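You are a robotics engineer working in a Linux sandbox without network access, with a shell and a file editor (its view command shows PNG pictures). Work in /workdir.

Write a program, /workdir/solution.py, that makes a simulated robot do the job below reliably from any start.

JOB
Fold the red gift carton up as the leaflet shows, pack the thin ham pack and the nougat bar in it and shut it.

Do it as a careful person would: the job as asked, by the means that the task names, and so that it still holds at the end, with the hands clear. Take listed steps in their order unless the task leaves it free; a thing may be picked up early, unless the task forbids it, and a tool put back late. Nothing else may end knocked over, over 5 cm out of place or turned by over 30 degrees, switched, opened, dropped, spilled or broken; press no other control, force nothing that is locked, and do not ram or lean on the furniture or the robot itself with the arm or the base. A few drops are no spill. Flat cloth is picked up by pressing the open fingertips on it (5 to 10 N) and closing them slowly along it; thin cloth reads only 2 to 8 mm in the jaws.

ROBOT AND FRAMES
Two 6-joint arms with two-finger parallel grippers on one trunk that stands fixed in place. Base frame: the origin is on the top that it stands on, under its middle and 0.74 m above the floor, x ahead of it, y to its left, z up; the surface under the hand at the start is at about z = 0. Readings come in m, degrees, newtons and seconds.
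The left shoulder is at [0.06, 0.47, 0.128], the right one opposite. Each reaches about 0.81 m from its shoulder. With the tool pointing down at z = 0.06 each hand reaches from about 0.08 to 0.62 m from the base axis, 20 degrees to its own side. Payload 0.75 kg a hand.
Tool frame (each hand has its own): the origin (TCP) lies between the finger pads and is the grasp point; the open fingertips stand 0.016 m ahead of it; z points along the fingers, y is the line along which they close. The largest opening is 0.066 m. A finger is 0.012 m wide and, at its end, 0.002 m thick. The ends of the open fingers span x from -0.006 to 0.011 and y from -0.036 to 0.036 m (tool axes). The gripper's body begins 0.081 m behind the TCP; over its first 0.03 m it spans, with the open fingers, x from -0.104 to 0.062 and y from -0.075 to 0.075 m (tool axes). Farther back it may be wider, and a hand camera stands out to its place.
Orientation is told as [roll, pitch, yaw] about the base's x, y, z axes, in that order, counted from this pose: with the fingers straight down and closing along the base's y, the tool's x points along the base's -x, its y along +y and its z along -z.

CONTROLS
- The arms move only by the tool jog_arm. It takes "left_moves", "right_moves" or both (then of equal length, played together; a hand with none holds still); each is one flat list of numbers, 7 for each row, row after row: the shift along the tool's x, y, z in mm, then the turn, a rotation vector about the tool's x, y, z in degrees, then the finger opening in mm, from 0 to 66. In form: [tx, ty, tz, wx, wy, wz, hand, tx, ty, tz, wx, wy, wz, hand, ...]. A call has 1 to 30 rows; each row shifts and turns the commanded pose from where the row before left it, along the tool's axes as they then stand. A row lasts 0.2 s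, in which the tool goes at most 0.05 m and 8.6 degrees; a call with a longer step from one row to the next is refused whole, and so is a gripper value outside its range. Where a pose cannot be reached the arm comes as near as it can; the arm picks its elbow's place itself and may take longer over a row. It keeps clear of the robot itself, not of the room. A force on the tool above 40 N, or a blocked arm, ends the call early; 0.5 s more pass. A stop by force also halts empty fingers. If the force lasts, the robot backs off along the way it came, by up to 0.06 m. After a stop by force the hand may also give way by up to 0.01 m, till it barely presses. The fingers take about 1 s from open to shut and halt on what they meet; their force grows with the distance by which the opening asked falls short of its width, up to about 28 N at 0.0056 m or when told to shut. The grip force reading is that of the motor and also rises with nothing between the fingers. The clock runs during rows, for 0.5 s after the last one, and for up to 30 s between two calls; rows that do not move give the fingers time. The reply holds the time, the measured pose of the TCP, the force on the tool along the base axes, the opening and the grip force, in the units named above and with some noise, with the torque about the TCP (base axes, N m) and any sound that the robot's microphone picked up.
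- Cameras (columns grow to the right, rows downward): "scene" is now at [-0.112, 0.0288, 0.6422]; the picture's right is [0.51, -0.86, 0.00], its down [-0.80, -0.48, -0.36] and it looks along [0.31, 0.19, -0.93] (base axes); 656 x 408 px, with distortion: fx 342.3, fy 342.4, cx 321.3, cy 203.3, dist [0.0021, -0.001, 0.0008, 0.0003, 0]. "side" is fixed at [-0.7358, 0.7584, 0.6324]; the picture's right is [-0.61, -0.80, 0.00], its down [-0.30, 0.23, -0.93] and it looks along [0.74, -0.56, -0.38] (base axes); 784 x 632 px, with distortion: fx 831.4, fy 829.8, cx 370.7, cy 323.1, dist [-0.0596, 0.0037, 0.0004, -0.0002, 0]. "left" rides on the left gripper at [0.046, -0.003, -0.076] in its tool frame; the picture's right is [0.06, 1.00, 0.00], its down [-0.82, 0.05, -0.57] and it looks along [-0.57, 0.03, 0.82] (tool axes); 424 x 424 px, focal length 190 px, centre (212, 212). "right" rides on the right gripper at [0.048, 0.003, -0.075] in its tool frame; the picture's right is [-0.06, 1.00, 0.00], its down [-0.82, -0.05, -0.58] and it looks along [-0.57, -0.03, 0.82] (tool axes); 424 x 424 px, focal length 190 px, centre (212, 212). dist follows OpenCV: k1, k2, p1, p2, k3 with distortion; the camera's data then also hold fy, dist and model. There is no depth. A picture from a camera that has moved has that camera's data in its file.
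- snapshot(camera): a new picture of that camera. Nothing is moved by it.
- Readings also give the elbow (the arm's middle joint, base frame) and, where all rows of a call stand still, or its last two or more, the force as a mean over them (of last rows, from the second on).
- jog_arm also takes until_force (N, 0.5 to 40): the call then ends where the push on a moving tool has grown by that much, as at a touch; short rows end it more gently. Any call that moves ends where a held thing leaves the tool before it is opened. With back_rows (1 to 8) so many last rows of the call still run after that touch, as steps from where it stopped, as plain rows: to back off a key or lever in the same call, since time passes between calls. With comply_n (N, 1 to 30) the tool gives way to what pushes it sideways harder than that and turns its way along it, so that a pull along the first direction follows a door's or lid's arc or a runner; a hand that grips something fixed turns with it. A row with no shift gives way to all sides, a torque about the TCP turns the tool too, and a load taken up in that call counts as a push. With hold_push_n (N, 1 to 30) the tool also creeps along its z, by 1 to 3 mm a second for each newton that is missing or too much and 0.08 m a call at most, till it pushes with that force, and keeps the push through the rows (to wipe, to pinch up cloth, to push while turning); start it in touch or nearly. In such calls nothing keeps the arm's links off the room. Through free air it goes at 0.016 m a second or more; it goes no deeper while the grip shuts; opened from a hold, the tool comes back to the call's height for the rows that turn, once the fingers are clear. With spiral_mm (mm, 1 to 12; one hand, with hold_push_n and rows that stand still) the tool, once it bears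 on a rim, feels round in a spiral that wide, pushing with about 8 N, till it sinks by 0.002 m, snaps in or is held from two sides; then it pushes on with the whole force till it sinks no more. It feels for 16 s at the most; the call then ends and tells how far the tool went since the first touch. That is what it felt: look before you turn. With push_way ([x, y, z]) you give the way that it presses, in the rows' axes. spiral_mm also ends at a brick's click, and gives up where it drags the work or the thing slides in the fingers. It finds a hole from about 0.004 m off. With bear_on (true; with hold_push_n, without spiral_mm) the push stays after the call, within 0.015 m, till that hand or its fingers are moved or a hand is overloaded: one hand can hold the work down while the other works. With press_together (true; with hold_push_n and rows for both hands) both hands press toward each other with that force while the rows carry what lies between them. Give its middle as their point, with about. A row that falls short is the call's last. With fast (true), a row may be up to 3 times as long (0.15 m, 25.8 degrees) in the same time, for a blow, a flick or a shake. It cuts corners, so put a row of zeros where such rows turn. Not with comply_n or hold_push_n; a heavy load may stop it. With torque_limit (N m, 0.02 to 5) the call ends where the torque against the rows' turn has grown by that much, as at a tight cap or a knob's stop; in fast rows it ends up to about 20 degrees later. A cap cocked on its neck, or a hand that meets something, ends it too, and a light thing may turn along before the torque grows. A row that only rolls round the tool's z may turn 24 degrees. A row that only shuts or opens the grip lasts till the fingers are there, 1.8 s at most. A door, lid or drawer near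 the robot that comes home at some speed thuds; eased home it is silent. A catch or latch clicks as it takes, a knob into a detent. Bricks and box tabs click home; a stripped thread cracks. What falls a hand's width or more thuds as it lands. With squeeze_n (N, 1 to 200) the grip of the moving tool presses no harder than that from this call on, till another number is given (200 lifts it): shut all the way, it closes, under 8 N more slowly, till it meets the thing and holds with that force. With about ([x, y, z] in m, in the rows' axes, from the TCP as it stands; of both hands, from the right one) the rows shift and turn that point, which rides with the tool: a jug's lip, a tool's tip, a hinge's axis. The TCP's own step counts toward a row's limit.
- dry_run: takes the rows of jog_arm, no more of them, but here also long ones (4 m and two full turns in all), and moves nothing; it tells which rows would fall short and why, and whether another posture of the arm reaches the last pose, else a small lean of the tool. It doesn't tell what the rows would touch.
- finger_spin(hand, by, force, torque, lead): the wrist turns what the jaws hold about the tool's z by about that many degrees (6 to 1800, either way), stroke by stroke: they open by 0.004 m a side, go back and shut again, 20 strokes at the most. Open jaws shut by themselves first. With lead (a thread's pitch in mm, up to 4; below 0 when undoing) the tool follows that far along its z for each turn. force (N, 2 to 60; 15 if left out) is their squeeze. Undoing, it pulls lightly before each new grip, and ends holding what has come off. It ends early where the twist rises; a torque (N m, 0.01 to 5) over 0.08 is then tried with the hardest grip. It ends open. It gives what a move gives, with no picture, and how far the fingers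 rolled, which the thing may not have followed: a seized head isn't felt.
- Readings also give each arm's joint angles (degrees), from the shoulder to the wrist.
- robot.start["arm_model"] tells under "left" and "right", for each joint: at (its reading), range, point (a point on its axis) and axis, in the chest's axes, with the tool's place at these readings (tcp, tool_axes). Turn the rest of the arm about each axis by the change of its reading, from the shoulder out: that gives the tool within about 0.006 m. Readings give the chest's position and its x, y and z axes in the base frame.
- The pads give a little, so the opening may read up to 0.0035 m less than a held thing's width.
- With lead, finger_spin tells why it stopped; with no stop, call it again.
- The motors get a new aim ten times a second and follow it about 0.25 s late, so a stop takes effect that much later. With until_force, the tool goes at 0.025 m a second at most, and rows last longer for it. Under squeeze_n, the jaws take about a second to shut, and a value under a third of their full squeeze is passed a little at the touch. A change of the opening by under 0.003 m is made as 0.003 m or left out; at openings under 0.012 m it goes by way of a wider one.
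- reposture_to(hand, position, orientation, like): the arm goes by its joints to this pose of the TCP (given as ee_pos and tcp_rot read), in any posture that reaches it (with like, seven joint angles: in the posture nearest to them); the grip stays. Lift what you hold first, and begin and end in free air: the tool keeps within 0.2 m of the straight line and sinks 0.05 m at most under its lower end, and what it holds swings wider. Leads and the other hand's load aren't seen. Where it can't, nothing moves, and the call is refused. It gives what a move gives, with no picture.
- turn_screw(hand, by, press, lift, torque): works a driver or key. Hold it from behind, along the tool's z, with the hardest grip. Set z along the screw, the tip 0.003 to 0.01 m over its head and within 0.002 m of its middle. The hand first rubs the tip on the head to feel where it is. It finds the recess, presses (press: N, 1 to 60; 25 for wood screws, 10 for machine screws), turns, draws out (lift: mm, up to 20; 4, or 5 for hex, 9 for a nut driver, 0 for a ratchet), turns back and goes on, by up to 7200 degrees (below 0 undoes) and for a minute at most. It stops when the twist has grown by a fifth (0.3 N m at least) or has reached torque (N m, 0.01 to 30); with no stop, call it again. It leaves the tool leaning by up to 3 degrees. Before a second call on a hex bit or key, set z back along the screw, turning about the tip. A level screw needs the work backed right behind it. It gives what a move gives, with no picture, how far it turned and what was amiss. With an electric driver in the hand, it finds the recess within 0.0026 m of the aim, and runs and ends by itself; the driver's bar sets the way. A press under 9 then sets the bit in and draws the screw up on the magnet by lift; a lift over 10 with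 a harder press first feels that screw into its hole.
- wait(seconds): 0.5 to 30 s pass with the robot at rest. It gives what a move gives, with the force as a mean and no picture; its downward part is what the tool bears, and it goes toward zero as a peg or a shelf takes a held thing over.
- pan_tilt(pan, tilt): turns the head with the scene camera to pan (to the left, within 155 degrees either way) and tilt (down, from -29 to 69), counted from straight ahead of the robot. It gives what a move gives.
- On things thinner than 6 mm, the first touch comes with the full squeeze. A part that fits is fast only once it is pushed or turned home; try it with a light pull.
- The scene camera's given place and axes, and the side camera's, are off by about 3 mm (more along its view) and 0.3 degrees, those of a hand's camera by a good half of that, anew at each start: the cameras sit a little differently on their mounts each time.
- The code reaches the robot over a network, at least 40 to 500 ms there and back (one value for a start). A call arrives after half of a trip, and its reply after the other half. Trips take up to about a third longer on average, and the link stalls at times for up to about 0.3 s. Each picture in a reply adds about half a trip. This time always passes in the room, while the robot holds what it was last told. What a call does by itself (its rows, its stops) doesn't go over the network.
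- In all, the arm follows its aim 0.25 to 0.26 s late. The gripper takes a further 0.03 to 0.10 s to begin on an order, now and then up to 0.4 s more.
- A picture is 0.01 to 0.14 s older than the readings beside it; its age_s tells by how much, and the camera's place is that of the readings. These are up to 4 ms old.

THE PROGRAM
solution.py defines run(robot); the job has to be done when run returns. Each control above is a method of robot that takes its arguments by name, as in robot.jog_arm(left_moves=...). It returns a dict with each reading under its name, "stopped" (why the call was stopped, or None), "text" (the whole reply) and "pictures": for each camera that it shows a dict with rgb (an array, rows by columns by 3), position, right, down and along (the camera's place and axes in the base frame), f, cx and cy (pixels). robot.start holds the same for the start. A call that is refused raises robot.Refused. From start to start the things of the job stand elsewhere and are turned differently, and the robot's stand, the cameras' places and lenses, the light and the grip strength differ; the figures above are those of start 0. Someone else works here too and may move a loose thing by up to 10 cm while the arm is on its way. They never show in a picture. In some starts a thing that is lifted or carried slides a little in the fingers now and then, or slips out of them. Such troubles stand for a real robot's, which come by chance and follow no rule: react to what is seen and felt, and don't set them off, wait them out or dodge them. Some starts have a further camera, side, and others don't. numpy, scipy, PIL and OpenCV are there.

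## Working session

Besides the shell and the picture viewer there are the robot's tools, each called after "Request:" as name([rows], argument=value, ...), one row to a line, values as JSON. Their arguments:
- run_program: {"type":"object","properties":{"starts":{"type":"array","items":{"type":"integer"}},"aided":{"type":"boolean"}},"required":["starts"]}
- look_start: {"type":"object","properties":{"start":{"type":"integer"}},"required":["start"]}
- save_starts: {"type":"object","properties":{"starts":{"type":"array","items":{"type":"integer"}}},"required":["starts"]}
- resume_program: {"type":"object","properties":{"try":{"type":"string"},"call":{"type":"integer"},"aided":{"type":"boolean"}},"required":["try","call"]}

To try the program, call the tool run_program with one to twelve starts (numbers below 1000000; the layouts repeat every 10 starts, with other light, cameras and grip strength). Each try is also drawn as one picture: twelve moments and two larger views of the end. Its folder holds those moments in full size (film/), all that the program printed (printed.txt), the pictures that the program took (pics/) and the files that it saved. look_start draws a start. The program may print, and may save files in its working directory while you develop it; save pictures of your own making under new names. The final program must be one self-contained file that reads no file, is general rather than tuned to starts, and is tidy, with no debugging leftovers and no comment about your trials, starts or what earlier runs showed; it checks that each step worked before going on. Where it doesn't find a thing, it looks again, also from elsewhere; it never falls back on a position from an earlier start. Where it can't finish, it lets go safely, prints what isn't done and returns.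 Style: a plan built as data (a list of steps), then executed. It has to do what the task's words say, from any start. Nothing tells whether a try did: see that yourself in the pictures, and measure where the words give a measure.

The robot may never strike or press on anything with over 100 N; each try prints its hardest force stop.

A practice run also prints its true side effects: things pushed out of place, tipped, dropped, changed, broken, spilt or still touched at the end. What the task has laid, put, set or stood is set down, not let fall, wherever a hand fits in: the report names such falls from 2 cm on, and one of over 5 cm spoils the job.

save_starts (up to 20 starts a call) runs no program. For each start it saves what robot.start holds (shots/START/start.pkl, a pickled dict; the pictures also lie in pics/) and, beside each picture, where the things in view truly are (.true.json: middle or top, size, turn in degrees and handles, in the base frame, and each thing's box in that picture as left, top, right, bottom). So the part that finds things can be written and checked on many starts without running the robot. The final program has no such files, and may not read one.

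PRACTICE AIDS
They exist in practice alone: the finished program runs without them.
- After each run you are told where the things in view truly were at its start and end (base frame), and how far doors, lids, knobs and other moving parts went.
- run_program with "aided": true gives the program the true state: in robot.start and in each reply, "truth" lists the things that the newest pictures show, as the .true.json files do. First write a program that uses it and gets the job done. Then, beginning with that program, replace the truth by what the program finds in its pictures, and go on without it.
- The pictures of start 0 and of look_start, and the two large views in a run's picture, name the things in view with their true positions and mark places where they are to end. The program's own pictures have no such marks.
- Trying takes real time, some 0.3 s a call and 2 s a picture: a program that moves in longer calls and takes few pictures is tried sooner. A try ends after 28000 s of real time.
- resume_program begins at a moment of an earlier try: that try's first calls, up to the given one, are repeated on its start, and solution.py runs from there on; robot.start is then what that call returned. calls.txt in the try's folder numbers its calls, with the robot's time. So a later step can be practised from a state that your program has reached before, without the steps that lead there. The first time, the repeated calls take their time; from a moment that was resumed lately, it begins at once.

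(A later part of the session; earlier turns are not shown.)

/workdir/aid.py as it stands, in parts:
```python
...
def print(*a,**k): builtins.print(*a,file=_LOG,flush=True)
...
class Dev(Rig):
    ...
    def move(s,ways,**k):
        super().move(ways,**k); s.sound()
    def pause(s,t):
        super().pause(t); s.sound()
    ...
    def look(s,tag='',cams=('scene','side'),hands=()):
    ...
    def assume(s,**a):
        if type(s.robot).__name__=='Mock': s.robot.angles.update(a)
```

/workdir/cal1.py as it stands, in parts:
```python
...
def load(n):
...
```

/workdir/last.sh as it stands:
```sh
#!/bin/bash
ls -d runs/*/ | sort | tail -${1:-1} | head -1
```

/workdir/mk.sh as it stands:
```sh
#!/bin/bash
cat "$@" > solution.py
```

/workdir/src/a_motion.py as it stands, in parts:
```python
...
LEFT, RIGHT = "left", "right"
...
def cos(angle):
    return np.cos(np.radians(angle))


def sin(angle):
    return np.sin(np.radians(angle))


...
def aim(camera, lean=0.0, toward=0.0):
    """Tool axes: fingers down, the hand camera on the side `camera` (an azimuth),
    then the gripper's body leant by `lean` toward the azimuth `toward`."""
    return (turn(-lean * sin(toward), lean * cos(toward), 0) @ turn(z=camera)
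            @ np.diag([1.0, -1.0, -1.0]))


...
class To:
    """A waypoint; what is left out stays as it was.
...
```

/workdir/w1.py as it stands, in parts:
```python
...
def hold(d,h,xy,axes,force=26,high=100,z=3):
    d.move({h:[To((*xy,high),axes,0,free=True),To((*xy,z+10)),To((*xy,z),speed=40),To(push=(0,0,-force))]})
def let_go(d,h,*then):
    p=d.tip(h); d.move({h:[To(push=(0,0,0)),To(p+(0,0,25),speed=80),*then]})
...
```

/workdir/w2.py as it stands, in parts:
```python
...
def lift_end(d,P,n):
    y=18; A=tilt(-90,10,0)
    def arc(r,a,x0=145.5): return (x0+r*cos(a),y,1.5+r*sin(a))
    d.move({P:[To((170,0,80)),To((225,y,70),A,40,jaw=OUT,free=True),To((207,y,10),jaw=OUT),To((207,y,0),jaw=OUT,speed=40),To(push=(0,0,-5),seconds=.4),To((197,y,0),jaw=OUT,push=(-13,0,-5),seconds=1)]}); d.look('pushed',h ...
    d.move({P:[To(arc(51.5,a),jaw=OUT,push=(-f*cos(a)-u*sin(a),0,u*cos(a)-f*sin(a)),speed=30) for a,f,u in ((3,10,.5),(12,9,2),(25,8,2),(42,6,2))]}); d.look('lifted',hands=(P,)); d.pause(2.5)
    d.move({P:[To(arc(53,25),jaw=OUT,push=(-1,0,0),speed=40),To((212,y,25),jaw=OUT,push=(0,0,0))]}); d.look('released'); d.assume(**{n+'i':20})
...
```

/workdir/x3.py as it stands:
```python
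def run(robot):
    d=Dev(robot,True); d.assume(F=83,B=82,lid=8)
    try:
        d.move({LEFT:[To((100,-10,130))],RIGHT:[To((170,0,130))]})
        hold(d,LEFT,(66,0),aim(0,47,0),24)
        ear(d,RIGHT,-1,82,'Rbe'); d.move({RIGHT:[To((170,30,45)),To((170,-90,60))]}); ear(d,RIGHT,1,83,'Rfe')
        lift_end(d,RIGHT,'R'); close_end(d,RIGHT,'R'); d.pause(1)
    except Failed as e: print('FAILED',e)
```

```bash
cd /workdir && cat geo.py show.py mont.py
```

```text
"kinematic stand-in with clearances:  python geo.py [start] [-v]"
import sys,pickle,json,runpy,os,numpy as np,cv2
from scipy.spatial import cKDTree, ConvexHull
exec(open('/workdir/src/a_motion.py').read())
def box(x,y,z): return np.array([[a,b,c] for a in x for b in y for c in z],float)
def grip_parts(w):
    P={}
    for s,n in ((1,'fingerA'),(-1,'fingerB')):
        P[n]=np.vstack([box((-3,9),(s*w/2,s*(w/2+1.5)),(16,)),box((-22,22),(s*(w/2+4.2),s*(w/2+25)),(-35,)),box((-28,26),(s*(w/2+5.3),s*(w/2+25)),(-48,)),box((-26,16),(s*(w/2+5.3),s*(w/2+25)),(-70,))])
    P['rail']=box((-26,16),(-76,76),(-96,-70)); P['cam']=box((30,63),(-21,21),(-100,-68)); P['motor']=box((-40,12),(-20,20),(-132,-96)); P['dummy']=box((-116,-60),(-21,21),(-136,-95)); P['wrist']=box((-30,30),(-30,30),(-215,-132))
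    return {k:v-FINGERTIP for k,v in P.items()}
_c={}
def cloud(V,step=3.):
    key=(V.round(1).tobytes(),step)
    if key not in _c:
        out=[]
        for a,b,c in V[ConvexHull(V,qhull_options='QJ').simplices]:
            n=int(max(np.linalg.norm(b-a),np.linalg.norm(c-a),np.linalg.norm(c-b))/step)+1; i,j=np.mgrid[:n+1,:n+1]; m=i+j<=n
            out.append(a+np.outer(i[m]/n,b-a)+np.outer(j[m]/n,c-a))
        P=np.vstack(out); _c[key]=P[np.unique((P/step*1.3).round(),axis=0,return_index=True)[1]]
    return _c[key]
PAN=[('floor',None,None,None,[(-85.6,-43.5),(85.6,-43.5),(85.6,43.5),(-85.6,43.5)]),
 ('F','floor',(0,-43.5),(-1,0),[(-82.3,-43.5),(-82.3,-96.3),(82.3,-96.3),(82.3,-43.5)]),('B','floor',(0,43.5),(1,0),[(-82.3,43.5),(-82.3,96.5),(82.3,96.5),(82.3,43.5)]),
 ('lid','B',(0,96.5),(1,0),[(-74.3,96.5),(-74.3,180.3),(74.3,180.3),(74.3,96.5)]),('tuck','lid',(0,180.3),(1,0),[(-70,180.3),(-69,210),(-63,223),(-55,227),(55,227),(63,223),(69,210),(70,180.3)])]
for s,n in ((-1,'L'),(1,'R')):
    m=lambda P:[(s*x,y) for x,y in P]; ear=[(82.3,47),(118,47),(122.5,52),(122,80),(98,94),(82.3,96.3)]
    PAN+=[(n+'fe','F',(s*82.3,0),(0,-s),m([(x,-y) for x,y in ear])),(n+'be','B',(s*82.3,0),(0,-s),m(ear)),(n+'o','floor',(s*85.6,0),(0,-s),m([(85.6,-45),(138.7,-45),(138.7,45),(85.6,45)])),
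     (n+'t',n+'o',(s*138.7,0),(0,-s),m([(138.7,-41),(145.5,-41),(145.5,41),(138.7,41)])),(n+'i',n+'t',(s*145.5,0),(0,-s),m([(145.5,-41),(197,-38),(197,38),(145.5,41)])),
     (n+'w','lid',(s*74.3,0),(0,-s),m([(74.3,99),(85,101),(100,113),(112,128),(118,140),(118,160),(74.3,175)]))]
def carton(ang,place):
    T={None:(turn(z=place[2]),np.array([place[0],place[1],0.]))}; out={}
    for n,par,piv,ax,poly in PAN:
        R,t=T[par]
        if piv: r=turn(*(np.r_[ax,0]*ang.get(n,0))); p=np.r_[piv,1.5]; R,t=R@r,t+R@(p-r@p)
        T[n]=R,t; out[n]=(np.array([[x,y,z] for x,y in poly for z in (0,3.)]),R,t)
    return out
def depth(V,P):
    "signed distance bound of points P to hull V"
    key=V.round(1).tobytes()
    if key not in _c: _c[key]=np.unique(ConvexHull(V).equations.round(4),axis=0)
    E=_c[key]; return (P@E[:,:3].T+E[:,3]).max(1).min()
def clearances(poses,gaps,ang,place,lim=8):
    out={}; G={}
    for h,(p,R) in poses.items(): G[h]={k:(V,cloud(V,2. if k[0]=='f' else 6.)@R.T+p) for k,V in grip_parts(round(gaps[h]/2)*2).items()}
    C=carton(ang,place)
    for h in G:
        for k,(V,P) in G[h].items():
            n=h[0]+'.'+k; out[n,'table']=P[:,2].min(); out[n,'post']=(np.hypot(P[:,0]+P[:,2]*.15,P[:,1])-np.where(P[:,2]<80,52,25)).min()
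            for m,(W,R,t) in C.items():
                Q=(P-t)@R
                if np.all(Q.min(0)<W.max(0)+lim) and np.all(Q.max(0)>W.min(0)-lim): out[n,m]=depth(W,Q)
    if len(G)==2:
        p,R=poses[RIGHT]
        for k,(V,P) in G[LEFT].items():
            Q=(P-p)@R
            for m,(W,_) in G[RIGHT].items():
                if np.all(Q.min(0)<W.max(0)+30) and np.all(Q.max(0)>W.min(0)-30): out['l.'+k,'r.'+m]=depth(W,Q)-15
    return {k:v for k,v in out.items() if v<lim}
def draw(poses,gaps,ang,place,views=((0,89),(0,0),(90,0),(35,30)),size=330,scale=.75):
    F=[]; Rc=turn(z=place[2]); c=np.array([place[0],place[1],0])
    for m,(W,R,t) in carton(ang,place).items(): F.append((W@R.T+t,(60,60,220)))
    for h,(p,R) in poses.items():
        for k,V in grip_parts(gaps[h]).items(): F.append((V@R.T+p,(200,120,60) if h==LEFT else (60,160,60)))
    ims=[]
    for az,el in views:
        im=np.full((size,size,3),255,np.uint8); M=turn(x=el-90)@turn(z=-az); T=[]
        for V,col in F:
            U=((V-c)@Rc-[0,20,80])@M.T; H=ConvexHull(U,qhull_options='QJ')
            T+=[(U[s],col,e) for s,e in zip(H.simplices,H.equations) if e[2]>0]
        zb=np.full((size,size),-1e9)
        for U,col,e in T:
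            m=np.zeros((size,size),np.uint8); cv2.fillConvexPoly(m,np.c_[size/2+U[:,0]*scale,size/2-U[:,1]*scale].round().astype(np.int32),1); y,x=np.nonzero(m)
            z=np.clip(-(e[0]*(x-size/2)/scale+e[1]*(size/2-y)/scale+e[3])/max(e[2],1e-3),U[:,2].min(),U[:,2].max()); k=z>zb[y,x]; zb[y[k],x[k]]=z[k]; im[y[k],x[k]]=np.array(col)*(.65+.35*(e[:3]@[.4,.6,.7]))
        ims.append(im)
    return np.hstack(ims)
class Refused(Exception): pass
class Mock:
    Refused=Refused
    def __init__(s,n):
        s.start=pickle.load(open(f'/workdir/shots/{n}/start.pkl','rb')); T={}
        for c in ('scene','left','right','side'):
            for t in json.load(open(f'/workdir/shots/{n}/pics/000_{c}.true.json'))['things']: T[t['name']]=t
        s.start['truth']=list(T.values()); s.t=0; s.n=0; s.angles={}; s.frames=[]; s.rig=None
        s.q={h:np.delete(s.start[h+'_joint angles'],2)*JOINT_SIGN[h] for h in SIDE}; s.o={h:66. for h in SIDE}; s.cmd={h:forward(h,s.q[h]) for h in SIDE}
    def rep(s):
        s.n+=1; r=dict(stopped=None,text='',pictures={},time_s=round(s.t,1))
        for h in SIDE:
            q=s.rig.arms[h].q-s.rig.arms[h].offset if s.rig else s.q[h]; p,R=forward(h,q); r[h+'_ee_pos']=list((p-R@FINGERTIP)/1000); r[h+'_tcp_rot']=list(Rotation.from_matrix(R@POINTING_DOWN).as_euler('xyz',degrees=True))
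            r[h+'_wrist_force']=[0,0,0];r[h+'_wrist_torque']=[0,0,0];r[h+'_gripper_width']=s.o[h]/1000;r[h+'_gripper_force']=0
            r[h+'_joint angles']=list(np.insert(q*JOINT_SIGN[h],2,0))
        return r
    def jog_arm(s,left_moves=None,right_moves=None,**k):
        for h,m in ((LEFT,left_moves),(RIGHT,right_moves)):
            if m is None: continue
            m=np.reshape(m,(-1,7)); assert len(m)<=30
            for row in m:
                assert np.linalg.norm(row[:3])<=50 and np.linalg.norm(row[3:6])<=8.6 and 0<=row[6]<=66.2,(h,row)
                p,R=s.cmd[h]; R2=R@turn(*row[3:6]); s.cmd[h]=(p-R@FINGERTIP+R@row[:3]+R2@FINGERTIP,R2); q=inverse(h,*s.cmd[h],s.q[h])
                if q is None: print('   CMD UNREACHABLE',h,s.cmd[h][0].round())
                else: s.q[h]=q
                s.o[h]=row[6]
        s.t+=.7+.2*len(left_moves or right_moves)/7; return s.rep()
    def reposture_to(s,hand,position,orientation,like=None):
        R=Rotation.from_euler('xyz',orientation,degrees=True).as_matrix()@POINTING_DOWN; s.cmd[hand]=(np.array(position)*1000+R@FINGERTIP,R); return s.rep()
    def snapshot(s,camera): s.t+=.4; return dict(pictures={camera:s.start['pictures'][camera]},truth=s.start['truth'])
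    def pan_tilt(s,**k): return s.rep()
    def wait(s,seconds): s.t+=seconds; return s.rep()
def main():
    os.makedirs('/tmp/mock',exist_ok=True); os.chdir('/tmp/mock'); args=[a for a in sys.argv[1:] if a[0]!='-']
    m=Mock(int(args[0]) if args else 0); G={}; exec(compile(open('/workdir/solution.py').read(),'solution.py','exec'),G)
    trace={LEFT:[],RIGHT:[]}; rf=G['Arm'].rows_for; mv=G['Rig'].move; shots=[]
    def rows_for(a,*x): r=rf(a,*x); trace[a.hand]+=[(a.q,a.gap)]*len(r); return r
    def move(rig,ways,**k):
        m.rig=rig; [v.clear() for v in trace.values()]; now={h:[(a.q,a.gap)] for h,a in rig.arms.items()}; mv(rig,ways,**k)
        f=sys._getframe(1)
        while f.f_code.co_name=='move': f=f.f_back
        tr={h:now[h]+trace[h] for h in now}; n=max(map(len,tr.values())); worst={}
        place=getattr(m,'place',None) or (*rig.origin[:2],np.degrees(np.arctan2(rig.frame[RIGHT][1,0],rig.frame[RIGHT][0,0])))
        a1=dict(m.angles); a0=getattr(m,'prev',a1); m.prev=a1
        for i in list(range(1,n,2))+[n-1]:
            S={h:tr[h][min(i,len(tr[h])-1)] for h in tr}; P={h:forward(h,S[h][0]) for h in S}; W={h:S[h][1] for h in S}
            ang={k:a0.get(k,0)+(a1[k]-a0.get(k,0))*i/(n-1) for k in a1}
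            if '-q' not in sys.argv:
                for k,v in clearances(P,W,ang,place).items():
                    if v<worst.get(k,(99,))[0]: worst[k]=(v,i)
        skip=lambda k,v: 'finger' in k[0] and not k[1].startswith('r.') and k[1]!='post' and '-f' not in sys.argv
        o=' '.join(f'{a}/{b}:{v:.0f}@{i}' for (a,b),(v,i) in worst.items() if not skip((a,b),v))
        if o or '-v' in sys.argv: print(f'{f.f_code.co_name}:{f.f_lineno-G["Dev"].assume.__code__.co_firstlineno-1} n={n-1}',o,*([f'{h[0]}{S[h][0].round().astype(int)}' for h in ways] if '-v' in sys.argv else []))
        shots.append((P,W,a1,place))
    G['Arm'].rows_for=rows_for; G['Rig'].move=move
    try: G['run'](m); print('mock ok',m.n,'calls',round(m.t),'s')
    except Exception as e:
        import traceback; tb=traceback.extract_tb(e.__traceback__); print('MOCK FAIL',[(f.name,f.lineno-G["Dev"].assume.__code__.co_firstlineno-1) for f in tb[1:5]],repr(e))
    pickle.dump(shots,open('/workdir/v/shots.pkl','wb'))
if __name__=='__main__': main()
from geo import *
S=pickle.load(open('/workdir/v/shots.pkl','rb')); cv2.imwrite('/workdir/v/g.png',np.vstack([draw(*S[int(i)]) for i in sys.argv[1:]]))
import cv2,sys,numpy as np
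def mont(files,out,cols=3,scale=1.0,labels=True):
    ims=[cv2.imread(f) for f in files]
    ims=[cv2.resize(i,None,fx=scale,fy=scale,interpolation=cv2.INTER_CUBIC if scale>1 else cv2.INTER_AREA) for i in ims]
    h=max(i.shape[0] for i in ims); w=max(i.shape[1] for i in ims)
    rows=(len(ims)+cols-1)//cols
    M=np.zeros((rows*h,cols*w,3),np.uint8)
    for k,i in enumerate(ims):
        if labels: cv2.putText(i,'/'.join(files[k].split('/')[-3:]).replace('pics/','').replace('.png',''),(4,14),0,0.45,(0,255,255),1)
        M[k//cols*h:k//cols*h+i.shape[0],k%cols*w:k%cols*w+i.shape[1]]=i
    cv2.imwrite(out,M)
if __name__=='__main__':
    mont(sys.argv[4:],sys.argv[1],int(sys.argv[2]),float(sys.argv[3]))
```

```bash
cd /workdir && sed -i 's/hold(d,LEFT,(66,0),aim(0,47,0),24)/hold(d,LEFT,(74,0),aim(0,47,0),24)/' x3.py && sed -i 's/To((170,0,80)),To((225,y,70),A/To((170,-10,90)),To((225,0,80),A/' w2.py && ./mk.sh src/a_motion.py aid.py w1.py w2.py x3.py && python geo.py 0
```

```text
hold:3 n=44 l.rail/Lw:1@37
ear:47 n=35 l.rail/Lw:7@1
ear:48 n=16 l.rail/Lw:7@1 r.rail/Rw:6@16
ear:50 n=6 l.rail/Lw:7@1 r.rail/Rw:6@1
run:73 n=8 l.rail/Lw:7@1
ear:47 n=5 l.rail/Lw:7@1
ear:48 n=16 l.rail/Lw:7@1
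ear:50 n=6 l.rail/Lw:7@1
lift_end:54 n=43 l.rail/Lw:7@1 r.rail/Rw:2@43
lift_end:55 n=8 l.rail/Lw:7@1 r.rail/Rw:2@1
lift_end:56 n=3 l.rail/Lw:7@1
close_end:61 n=8 l.rail/Lw:7@1
close_end:62 n=8 l.rail/Lw:7@1
close_end:63 n=10 l.rail/Lw:7@1
close_end:64 n=8 l.rail/Lw:7@1
close_end:65 n=5 l.rail/Lw:7@1
close_end:66 n=8 l.rail/Lw:7@1 r.dummy/tuck:6@8
close_end:67 n=10 l.rail/Lw:7@1 r.dummy/tuck:6@1
mock ok 29 calls 92 s
```

Request:
resume_program(try="032_start0", call=75, aided=true)

```text
start 0: the program ran to its end; ended at 225 s after 59 calls; force stops 0; side effects: gift is still touched; picture: runs/033_start0/film.png
truly, at the start (base frame, m): red gift carton middle [0.316, 0.006, 0.002], turned -80.0 degrees; thin ham pack middle [0.217, 0.285, 0.009], turned -9.0 degrees; red gift carton inside top [0.32, 0.006, 0.003], turned -80.0 degrees; nougat bar middle [0.104, -0.055, 0.008], turned 67.0 degrees; red gift carton right outer wall middle [0.336, -0.105, 0.002], turned to -0.0 degrees (shut 90.0, open 0.0); red gift carton right wall top middle [0.341, -0.135, 0.002], turned to -0.0 degrees (shut 90.0, open 0.0); red gift carton right inner wall middle [0.346, -0.163, 0.002], turned to -0.0 degrees (shut 90.0, open 0.0); red gift carton right back ear middle [0.401, -0.082, 0.002], turned to 0.0 degrees (shut 90.0, open 0.0); red gift carton right front ear middle [0.267, -0.106, 0.002], turned to -0.0 degrees (shut 90.0, open 0.0); red gift carton back wall middle [0.385, 0.018, 0.002], turned to -0.0 degrees (shut 90.0, open 0.0); red gift carton front wall middle [0.247, -0.007, 0.002], turned to 0.0 degrees (shut 90.0, open 0.0); gift box leaflet middle [0.626, 0.24, 0.133], turned -75.0 degrees; red gift carton right lid wing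 middle [0.469, -0.062, 0.002], turned to 0.0 degrees (shut 90.0, open 0.0); red gift carton lid middle [0.452, 0.03, 0.002], turned to -0.0 degrees (shut 90.0, open 0.0); red gift carton left inner wall middle [0.286, 0.174, 0.002], turned to -0.0 degrees (shut 90.0, open 0.0); red gift carton left lid wing middle [0.435, 0.122, 0.002], turned to 0.0 degrees (shut 90.0, open 0.0)
truly, at the end (base frame, m): red gift carton middle [0.316, 0.003, 0.002], turned -82.0 degrees; thin ham pack middle [0.217, 0.285, 0.009], turned -9.0 degrees; red gift carton inside top [0.319, 0.004, 0.003], turned -82.0 degrees; nougat bar middle [0.104, -0.055, 0.008], turned 67.0 degrees; red gift carton left outer wall middle [0.299, 0.114, 0.002], turned to 1.1 degrees (shut 90.0, open 0.0); red gift carton left back ear middle [0.348, 0.11, 0.026], turned to -1.1 degrees (shut 90.0, open 0.0); red gift carton left front ear middle [0.254, 0.096, 0.026], turned to -0.3 degrees (shut 90.0, open 0.0); red gift carton left wall top middle [0.295, 0.144, 0.003], turned to -0.2 degrees (shut 90.0, open 0.0); red gift carton right lid wing middle [0.381, -0.082, 0.096], turned to -1.3 degrees (shut 90.0, open 0.0); red gift carton right front ear middle [0.285, -0.103, 0.026], turned to 5.3 degrees (shut 90.0, open 0.0); red gift carton right back ear middle [0.37, -0.09, 0.027], turned to 21.8 degrees (shut 90.0, open 0.0); red gift carton left inner wall middle [0.291, 0.173, 0.003], turned to 0.8 degrees (shut 90.0, open 0.0); red gift carton left lid wing middle [0.355, 0.103, 0.096], turned to -1.3 degrees (shut 90.0, open 0.0); red gift carton back wall middle [0.362, 0.01, 0.028], turned to 81.8 degrees (shut 90.0, open 0.0); red gift carton front wall middle [0.268, -0.004, 0.027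], turned to 81.1 degrees (shut 90.0, open 0.0); red gift carton right outer wall middle [0.332, -0.108, 0.002], turned to 0.1 degrees (shut 90.0, open 0.0)
truly, parts that move: red gift carton right outer wall turns from 90 (shut) to 0 (open) degrees: -0 at the start, -0.6 to 4 on the way, 0.1 at the end; red gift carton right wall top turns from 90 (shut) to 0 (open) degrees: -0 at the start, -0 to 21.5 on the way, 21.2 at the end; red gift carton right inner wall turns from 90 (shut) to 0 (open) degrees: -0 at the start, -0.9 to 14.6 on the way, 2.2 at the end; red gift carton right back ear turns from 90 (shut) to 0 (open) degrees: 0 at the start, -1.2 to 26.1 on the way, 21.8 at the end; red gift carton right front ear turns from 90 (shut) to 0 (open) degrees: -0 at the start, -13.4 to 12.9 on the way, 5.3 at the end; red gift carton back wall turns from 90 (shut) to 0 (open) degrees: -0 at the start, -0 to 96.6 on the way, 81.8 at the end; red gift carton front wall turns from 90 (shut) to 0 (open) degrees: 0 at the start, 0 to 141 on the way, 81.1 at the end; red gift carton right lid wing turns from 90 (shut) to 0 (open) degrees: 0 at the start, -2.7 to 0.3 on the way, -1.3 at the end
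```

```bash
cd /workdir && cat runs/033_start0/log.txt; ls runs/033_start0 runs/033_start0/pics | head -80
```

```text
start [137.2] lid=8 tuck=1 Lbe=-1 Li=1 Rbe=-1
pinch Rbe [152.1] F=83 B=96 Lo=1 Rbe=26 Rw=-3 |r e[ 7.1  6.9 -1.2] F[ 0.6  5.2 -3. ] w0.0
free [159.5] B=82 Lw=-1 Rbe=22 Rt=1 Ri=1 Rw=-1 moved[-0.6 -9.  -6. ]
pinch Rfe [168.3] F=92 Rfe=5 moved[-0.7 -3.9 -3. ] |r e[ 3.5 -5.1 -2.3] F[ 7.9 -8.3  3.7] w2.3
free [175.8] moved[-0.3 -2.  -3. ]
pushed [186.7] F=84 moved[-0.3 -2.  -2. ] |r e[-2.5 -0.9 -0.4] F[12.2 -5.6  8.2] w42.2
lifted [190.1] Ro=4 Rt=20 Ri=15 moved[-0.3 -2.  -2. ] |r e[ 0.6  0.3 -0.8] F[ 4.4  0.6 -0.9] w41.0
released [195.5] F=83 Ro=0 Rt=8 Ri=0 moved[-0.3 -2.  -2. ]
under [198.6] Rt=6 Ri=-1 moved[-0.2 -1.  -2. ] |r e[ 7.6  0.6 -3.7] F[ 6.  -5.5  1.6] w0.0
45 [201.9] Rt=21 Ri=2 moved[-0.2 -1.  -2. ] |r e[-1.3 -0.7  0.3] F[-1.6  4.8 -1.1] w0.0
90 [205.4] F=81 lid=6 moved[-0.2 -1.  -2. ] |r e[-0.9 -1.7 -0.6] F[ 2.8 -2.7 -0.3] w0.0
flat [208.6] moved[-0.2 -1.  -2. ] |r e[ 0.9 -0.4 -3.9] F[ 3.4 -2.4  0. ] w49.8
down [211.2] moved[-0.2 -1.  -2. ] |r e[ 0.2  1.3 -0.1] F[-1.2  0.5  0.8] w38.4
pinched [214.4] moved[-0.2 -1.  -2. ] |r e[ 1.6  0.4 -2.3] F[ 2.8 -1.5 -0.8] w0.0
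pinched [218.0] moved[-0.2 -1.  -2. ] |r e[ 1.   0.5 -1.8] F[ 2.5 -1.9  0.8] w0.0
free [222.3] moved[ 0.  0. -2.]
runs/033_start0:
calls.txt
film
film.png
log.txt
pics
printed.txt
solution.py

runs/033_start0/pics:
097_scene.json
097_scene.png
098_side.json
098_side.png
104_scene.json
104_scene.png
105_side.json
105_side.png
108_scene.json
108_scene.png
109_side.json
109_side.png
114_scene.json
114_scene.png
115_side.json
115_side.png
118_scene.json
118_scene.png
119_side.json
119_side.png
123_scene.json
123_scene.png
124_side.json
124_side.png
126_scene.json
126_scene.png
127_side.json
127_side.png
130_scene.json
130_scene.png
131_side.json
131_side.png
133_scene.json
133_scene.png
134_side.json
134_side.png
136_scene.json
136_scene.png
137_side.json
137_side.png
139_scene.json
139_scene.png
140_side.json
140_side.png
142_scene.json
142_scene.png
143_side.json
143_side.png
145_scene.json
145_scene.png
146_side.json
146_side.png
148_scene.json
148_scene.png
149_side.json
149_side.png
151_scene.json
151_scene.png
152_side.json
152_side.png
154_scene.json
154_scene.png
155_side.json
155_side.png
```

View /workdir/runs/033_start0/film.png

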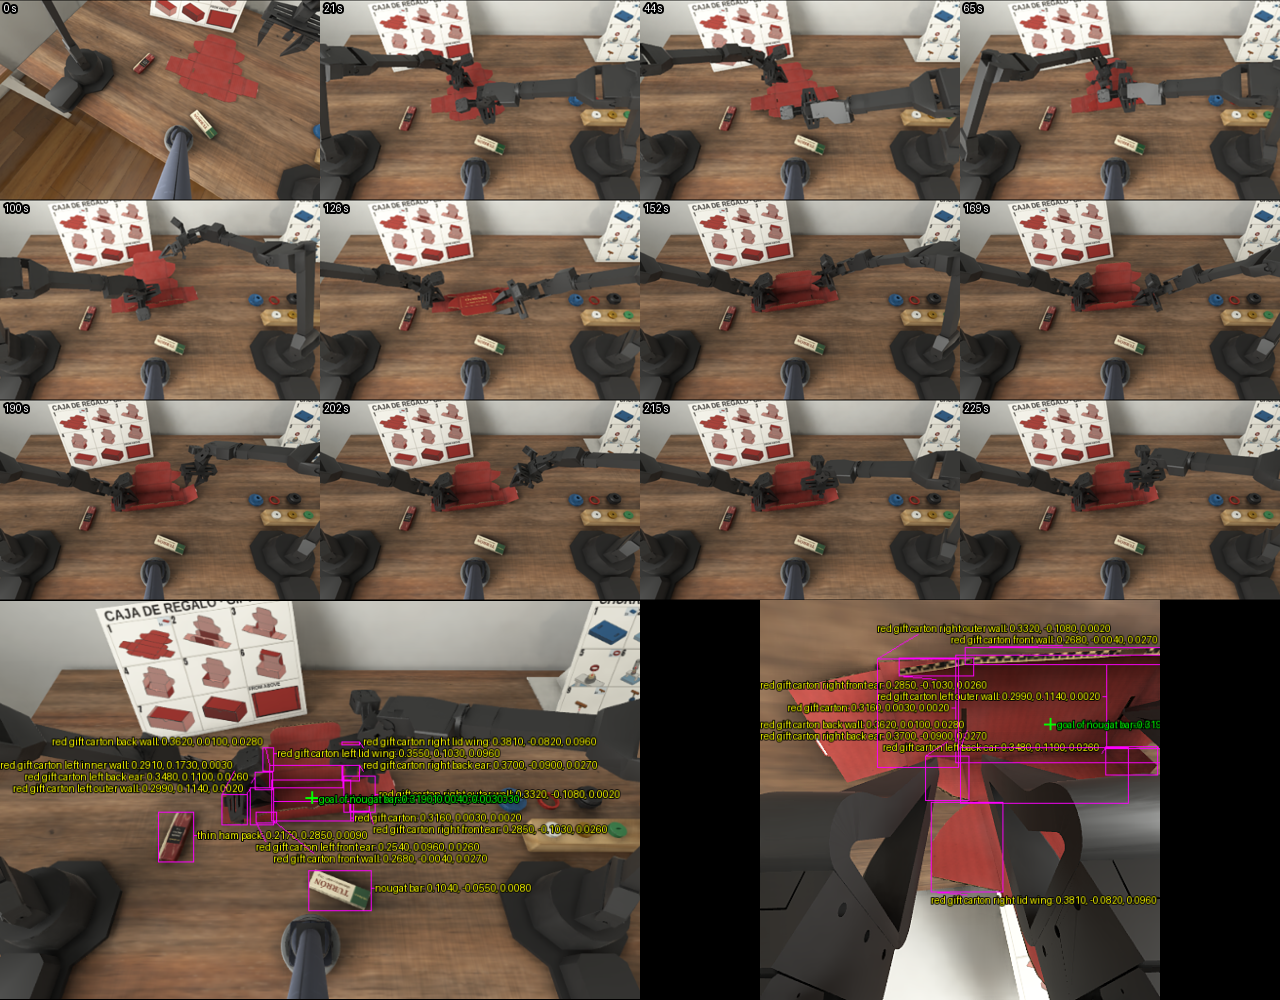

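```bash
cd /workdir && cat > crop.py <<'EOF'
import cv2,sys,numpy as np,glob,json
"python crop.py run cam cols scale [first last]  -> v/m.png : crops round the carton"
run=sys.argv[1]; cam=sys.argv[2]; cols=int(sys.argv[3]); sc=float(sys.argv[4])
fs=sorted(glob.glob(f'runs/{run}*/pics/*_{cam}.png'),key=lambda f:int(f.split('/')[-1].split('_')[0]))
sel=sys.argv[5:]
if len(sel)==2 and int(sel[1])>int(sel[0]): fs=fs[int(sel[0]):int(sel[1])]
elif sel: fs=[fs[int(i)] for i in sel]
ims=[]
for f in fs:
    im=cv2.imread(f); j=json.load(open(f[:-4]+'.json'))
    if cam in('scene','side'):
        p=np.array([.315,0,.05])-j['position']; z=p@j['along']; u=j['cx']+j['f']*(p@j['right'])/z; v=j['cy']+j['f']*(p@j['down'])/z; w=int(j['f']*.2/z); h=int(w*.68)
        im=cv2.getRectSubPix(im,(2*w,2*h),(u,v))
    im=cv2.resize(im,None,fx=sc,fy=sc,interpolation=cv2.INTER_CUBIC); cv2.putText(im,f.split('/')[-1],(4,14),0,.45,(0,255,255),1); ims.append(im)
h=max(i.shape[0] for i in ims); w=max(i.shape[1] for i in ims); M=np.zeros(((len(ims)+cols-1)//cols*h,cols*w,3),np.uint8)
for k,i in enumerate(ims): M[k//cols*h:k//cols*h+i.shape[0],k%cols*w:k%cols*w+i.shape[1]]=i
cv2.imwrite('v/m.png',M); print(M.shape,len(fs))
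EOF
python crop.py 033 scene 3 2.2 0 9
```

```text
(831, 1242, 3) 9
```

View /workdir/v/m.png

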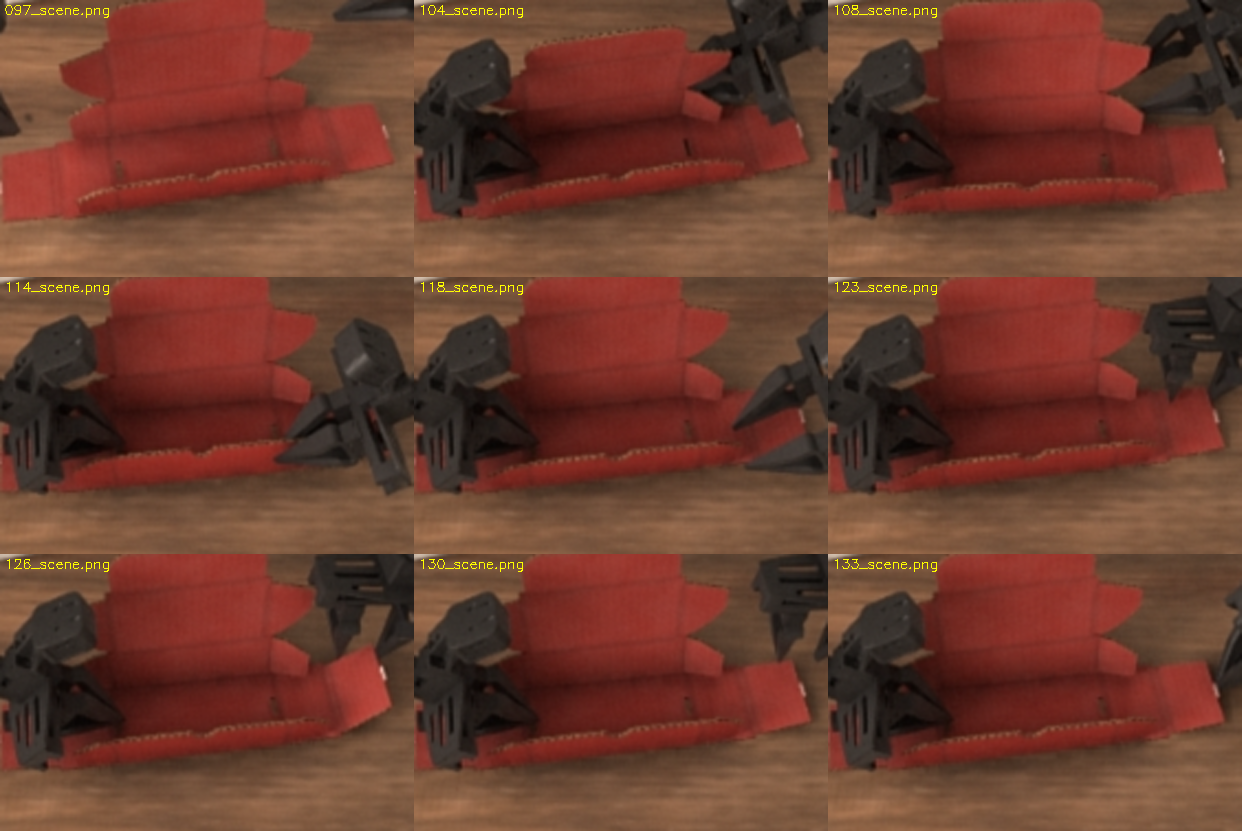

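```bash
cd /workdir
cat > w2.py <<'EOF'
OUT=(1,0,0); IN=(-1,0,0)
def tilt(camera,out,front): return aim(camera,np.hypot(out,front),np.degrees(np.arctan2(-front,out)))
def ear(d,P,way,wall,name):
    J=(0,way,0)
    def at(x,depth,z,lean=54,**k): return To((x,way*(depth-43.5-z*cos(wall)),z),aim(0,lean,0),jaw=J,**k)
    d.move({P:[at(150,-22,50,gap=48,free=True),at(112,-20,12)]}); d.assume(**{name:90})
    d.move({P:[at(112,-6,12,speed=60),at(111,8,12,speed=40),at(104,21,12,speed=40),at(92,29,13,speed=50)]}); d.look('half '+name,hands=(P,)); d.assume(**{name:170})
    d.move({P:[at(78,29,18,57,speed=50),at(66,24,24,60,speed=50),at(62,15,24,60,speed=50),To((61,way*(1.5-43.5-24*cos(wall)),24),gap=0,seconds=1)]}); d.look('pinch '+name,hands=(P,))
    d.pause(3.5); d.assume(**{name:90})
    d.move({P:[at(64,22,24,60,gap=44,seconds=.8),at(125,22,24,60)]}); d.look('free')
def lift_end(d,P,n):
    y=18; A=tilt(-90,10,0)
    def arc(r,a,x0=142): return (x0+r*cos(a),y,1.5+r*sin(a))
    d.move({P:[To((170,-10,90)),To((225,0,80),A,40,jaw=OUT,free=True),To((207,y,10),jaw=OUT),To((207,y,0),jaw=OUT,speed=40),To(push=(0,0,-5),seconds=.4),To((197,y,0),jaw=OUT,push=(-11,0,-5),seconds=1)]}); d.look('pushed',hands=(P,))
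    d.move({P:[To(arc(55,a),jaw=OUT,push=(-f*cos(a)-u*sin(a),0,u*cos(a)-f*sin(a)),speed=30) for a,f,u in ((3,9,.5),(12,8,2),(25,7,2),(40,6,2),(52,5,2))]}); d.look('lifted',hands=(P,)); d.pause(1.5)
    d.move({P:[To(arc(57,30),jaw=OUT,push=(-1,0,0),speed=40),To((212,y,25),jaw=OUT,push=(0,0,0))]}); d.look('released'); d.assume(**{n+'i':20})
def close_end(d,P,n):
    y=0
    def outer(r,a): return (85.6+r*cos(a),y,1.5+r*sin(a))
    def inner(r,a): return (79-r*sin(a),y,54.6+r*cos(a))
    d.move({P:[To((215,y,25),tilt(-90,34,0),50,jaw=OUT),To((212,y,7),jaw=OUT),To((186,y,6),jaw=OUT,speed=40)]}); d.look('under',hands=(P,)); d.assume(**{n+'o':45})
    d.move({P:[To(outer(94,12),jaw=OUT,speed=40),To(outer(88,28),jaw=OUT,speed=60),To(outer(88,45),tilt(-90,34,10),40,jaw=OUT,speed=60)]}); d.look('45',hands=(P,)); d.assume(**{n+'o':90})
    d.move({P:[To(outer(88,62),tilt(-90,32,12),34,jaw=OUT,speed=60),To(outer(88,80),tilt(-90,30,12),30,jaw=OUT,speed=60),To(inner(34,20),jaw=OUT,speed=60)]}); d.look('90',hands=(P,)); d.assume(**{n+'i':45,n+'t':45})
    d.move({P:[To(inner(34,50),jaw=OUT,speed=40),To(inner(34,85),tilt(-90,25,12),26,jaw=OUT,speed=30),To(inner(34,85),gap=0,jaw=OUT,seconds=.8)]}); d.look('flat',hands=(P,)); d.assume(**{n+'i':70,n+'t':70})
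    d.move({P:[To(inner(36,90),tilt(-90,16,12),52,jaw=IN,seconds=1.6),To(inner(36,112),tilt(-90,14,12),52,jaw=IN,speed=30)]}); d.look('112',hands=(P,))
    d.move({P:[To(inner(36,135),gap=38,jaw=IN,speed=30)]}); d.look('down',hands=(P,)); d.assume(**{n+'i':90,n+'t':90})
    d.move({P:[To((82.3,y,22),tilt(-90,7,12),0,seconds=1.6)]}); d.look('pinched',hands=(P,)); d.pause(2); d.look('pinched',hands=(P,))
    d.move({P:[To(gap=24,seconds=.8),To((92,y-12,80),speed=60)]}); d.look('free')
EOF
cat > x3.py <<'EOF'
def run(robot):
    d=Dev(robot,True); d.assume(F=83,B=82,lid=8)
    try:
        d.move({LEFT:[To((100,-10,130))],RIGHT:[To((170,0,130))]})
        hold(d,LEFT,(10,6),aim(90,23,-60),24)
        ear(d,RIGHT,-1,82,'Rbe'); d.move({RIGHT:[To((170,30,45))]}); ear(d,RIGHT,1,83,'Rfe')
        let_go(d,LEFT,To((40,-20,100)))
        hold(d,LEFT,(74,0),aim(0,47,0),24)
        lift_end(d,RIGHT,'R'); close_end(d,RIGHT,'R'); d.pause(1)
    except Failed as e: print('FAILED',e)
EOF
./mk.sh src/a_motion.py aid.py w1.py w2.py x3.py && python geo.py 0
```

```text
hold:3 n=39 l.rail/Lfe:8@37
ear:47 n=34 l.rail/Lfe:8@1
ear:48 n=8 l.rail/Lfe:8@1
ear:49 n=10 l.rail/Lfe:8@1 r.rail/Rw:7@10
ear:51 n=7 l.rail/Lfe:8@1 r.rail/Rw:7@1
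run:75 n=3 l.rail/Lfe:8@1
ear:47 n=17 l.rail/Lfe:8@1
ear:48 n=8 l.rail/Lfe:8@1
ear:49 n=10 l.rail/Lfe:8@1
ear:51 n=7 l.rail/Lfe:8@1
let_go:5 n=10 l.rail/Lfe:8@1
hold:3 n=29 l.rail/Lw:2@23
lift_end:55 n=43 l.rail/Lw:7@1 r.rail/Rw:2@43
lift_end:56 n=11 l.rail/Lw:7@1 r.rail/Rw:2@1
lift_end:57 n=4 l.rail/Lw:7@1
close_end:62 n=9 l.rail/Lw:7@1
close_end:63 n=8 l.rail/Lw:7@1
close_end:64 n=8 l.rail/Lw:7@1
close_end:65 n=11 l.rail/Lw:7@1 r.dummy/tuck:4@7
close_end:66 n=11 l.rail/Lw:7@1
close_end:67 n=2 l.rail/Lw:7@1
close_end:68 n=8 l.rail/Lw:7@1 r.dummy/tuck:6@8
close_end:69 n=10 l.rail/Lw:7@1 r.dummy/tuck:6@1
mock ok 34 calls 109 s
```

Request:
resume_program(try="032_start0", call=75, aided=true)

```text
start 0: the program ran to its end; ended at 245 s after 70 calls; force stops 0; side effects: gift is still touched; picture: runs/034_start0/film.png
truly, at the start (base frame, m): red gift carton middle [0.316, 0.006, 0.002], turned -80.0 degrees; thin ham pack middle [0.217, 0.285, 0.009], turned -9.0 degrees; red gift carton inside top [0.32, 0.006, 0.003], turned -80.0 degrees; nougat bar middle [0.104, -0.055, 0.008], turned 67.0 degrees; red gift carton right outer wall middle [0.336, -0.105, 0.002], turned to -0.0 degrees (shut 90.0, open 0.0); red gift carton right wall top middle [0.341, -0.135, 0.002], turned to -0.0 degrees (shut 90.0, open 0.0); red gift carton right inner wall middle [0.346, -0.163, 0.002], turned to -0.0 degrees (shut 90.0, open 0.0); red gift carton right back ear middle [0.401, -0.082, 0.002], turned to 0.0 degrees (shut 90.0, open 0.0); red gift carton right front ear middle [0.267, -0.106, 0.002], turned to -0.0 degrees (shut 90.0, open 0.0); red gift carton back wall middle [0.385, 0.018, 0.002], turned to -0.0 degrees (shut 90.0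, open 0.0); red gift carton front wall middle [0.247, -0.007, 0.002], turned to 0.0 degrees (shut 90.0, open 0.0); gift box leaflet middle [0.626, 0.24, 0.133], turned -75.0 degrees; red gift carton right lid wing middle [0.469, -0.062, 0.002], turned to 0.0 degrees (shut 90.0, open 0.0); red gift carton lid middle [0.452, 0.03, 0.002], turned to -0.0 degrees (shut 90.0, open 0.0); red gift carton left inner wall middle [0.286, 0.174, 0.002], turned to -0.0 degrees (shut 90.0, open 0.0); red gift carton left lid wing middle [0.435, 0.122, 0.002], turned to 0.0 degrees (shut 90.0, open 0.0)
truly, at the end (base frame, m): red gift carton middle [0.305, -0.003, 0.002], turned -84.0 degrees; thin ham pack middle [0.217, 0.285, 0.009], turned -9.0 degrees; red gift carton inside top [0.309, -0.003, 0.003], turned -84.0 degrees; nougat bar middle [0.104, -0.055, 0.008], turned 67.0 degrees; red gift carton left outer wall middle [0.293, 0.109, 0.002], turned to 0.8 degrees (shut 90.0, open 0.0); red gift carton right inner wall middle [0.314, -0.1, 0.066], turned to 47.6 degrees (shut 90.0, open 0.0); red gift carton right lid wing middle [0.365, -0.091, 0.096], turned to 1.1 degrees (shut 90.0, open 0.0); red gift carton left back ear middle [0.342, 0.102, 0.026], turned to -1.0 degrees (shut 90.0, open 0.0); red gift carton left front ear middle [0.247, 0.092, 0.026], turned to -0.3 degrees (shut 90.0, open 0.0); red gift carton left wall top middle [0.29, 0.138, 0.002], turned to 0.1 degrees (shut 90.0, open 0.0); red gift carton right wall top middle [0.317, -0.121, 0.047], turned to 44.3 degrees (shut 90.0, open 0.0); red gift carton right back ear middle [0.342, -0.083, 0.029], turned to 88.0 degrees (shut 90.0, open 0.0); red gift carton right front ear middle [0.284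, -0.089, 0.03], turned to 87.1 degrees (shut 90.0, open 0.0); red gift carton right outer wall middle [0.315, -0.105, 0.023], turned to 51.8 degrees (shut 90.0, open 0.0); red gift carton left inner wall middle [0.288, 0.167, 0.003], turned to 0.8 degrees (shut 90.0, open 0.0); red gift carton left lid wing middle [0.347, 0.095, 0.096], turned to 0.1 degrees (shut 90.0, open 0.0)
truly, parts that move: red gift carton right outer wall turns from 90 (shut) to 0 (open) degrees: -0 at the start, -0 to 92 on the way, 51.8 at the end; red gift carton right wall top turns from 90 (shut) to 0 (open) degrees: -0 at the start, -0 to 81.4 on the way, 44.3 at the end; red gift carton right inner wall turns from 90 (shut) to 0 (open) degrees: -0 at the start, -0 to 73.5 on the way, 47.6 at the end; red gift carton right back ear turns from 90 (shut) to 0 (open) degrees: 0 at the start, -1.2 to 172 on the way, 88 at the end; red gift carton right front ear turns from 90 (shut) to 0 (open) degrees: -0 at the start, -0.4 to 172 on the way, 87.1 at the end; red gift carton back wall turns from 90 (shut) to 0 (open) degrees: -0 at the start, -0 to 89.8 on the way, 81.6 at the end; red gift carton front wall turns from 90 (shut) to 0 (open) degrees: 0 at the start, 0 to 87.6 on the way, 80 at the end; red gift carton right lid wing turns from 90 (shut) to 0 (open) degrees: 0 at the start, 0 to 1.2 on the way, 1.1 at the end
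```

```bash
cd /workdir && cat $(./last.sh)log.txt; python crop.py 034 scene 4 1.7
```

```text
start [137.2] lid=8 tuck=1 Lbe=-1 Li=1 Rbe=-1
half Rbe [152.3] F=83 B=85 Rbe=75 moved[1.2 0.8 0. ] |r e[ 3.   1.6 -1.8] F[ 0.   3.6 -2.8] w47.1
pinch Rbe [156.4] B=87 Rbe=172 Rw=1 moved[1.2 0.8 0. ] |r e[ 1.2  0.  -1.2] F[ 0.6  3.2 -0.1] w4.9
free [164.1] B=80 Rbe=101 moved[1.2 0.8 0. ]
half Rfe [172.8] F=86 Rfe=76 moved[1.2 0.8 0. ] |r e[ 2.   1.3 -2.9] F[ 3.2 -3.2  1. ] w46.7
pinch Rfe [176.3] F=88 moved[1.2 0.8 0. ] |r e[ 3.2  3.9 -0.3] F[ 5.7 -3.2  3.7] w4.6
free [183.5] F=79 Rfe=101 moved[1.2 0.8 0. ]
pushed [204.0] |r e[-2.4 -0.8 -0.6] F[10.1 -4.   6.1] w42.2
lifted [207.8] Ro=2 Rt=30 Ri=16 |r e[ 2.2 -0.2 -2.2] F[ 5.  -1.2 -0.1] w41.4
released [212.5] Ro=-0 Rt=12 Ri=2
under [215.8] Rt=13 Ri=3 |r e[ 1.   2.5 -1. ] F[ 2.8 -3.1  1. ] w50.5
45 [219.0] Lo=1 Ro=27 Rt=26 Ri=11 |r e[ 2.5  1.5 -2.5] F[-0.1  4.4 -1.5] w40.3
90 [222.5] lid=7 Ro=91 Rt=21 Ri=8 |r e[ 1.8  0.8 -1.8] F[ 3.3 -2.2  0.5] w31.2
flat [226.3] Ro=90 Rt=74 Ri=12 |r e[-2.   1.2  2.6] F[-3.9  3.4  0.9] w0.0
112 [230.2] Rfe=84 Rbe=95 Ro=73 Rt=81 Ri=28 moved[ 1.  -0.2  0. ] |r e[-23.4  -1.5  28.9] F[-0.  -7.1 20.5] w49.8
down [232.1] F=80 B=84 Rfe=101 Rbe=128 Ro=83 Ri=39 moved[ 1.  -0.2  0. ] |r e[-25.3  -0.5  34.9] F[-3.3 -6.3 26.9] w35.7
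pinched [235.3] B=90 Rbe=151 Ro=90 Rt=56 Ri=60 moved[1.2 0.8 0. ] |r e[-23.7   1.1  28.4] F[-1.1 -4.7 20.1] w0.0
pinched [238.9] B=89 Rbe=144 Ro=92 Rt=47 Ri=73 moved[1.2 0.8 0. ] |r e[-24.1   1.3  26.5] F[-1.3 -2.9 19.2] w0.0
free [242.9] B=82 Rfe=87 Rbe=88 Ro=52 Rt=44 Ri=48 moved[  4.  -11.9  -4. ]
(1070, 1280, 3) 19
```

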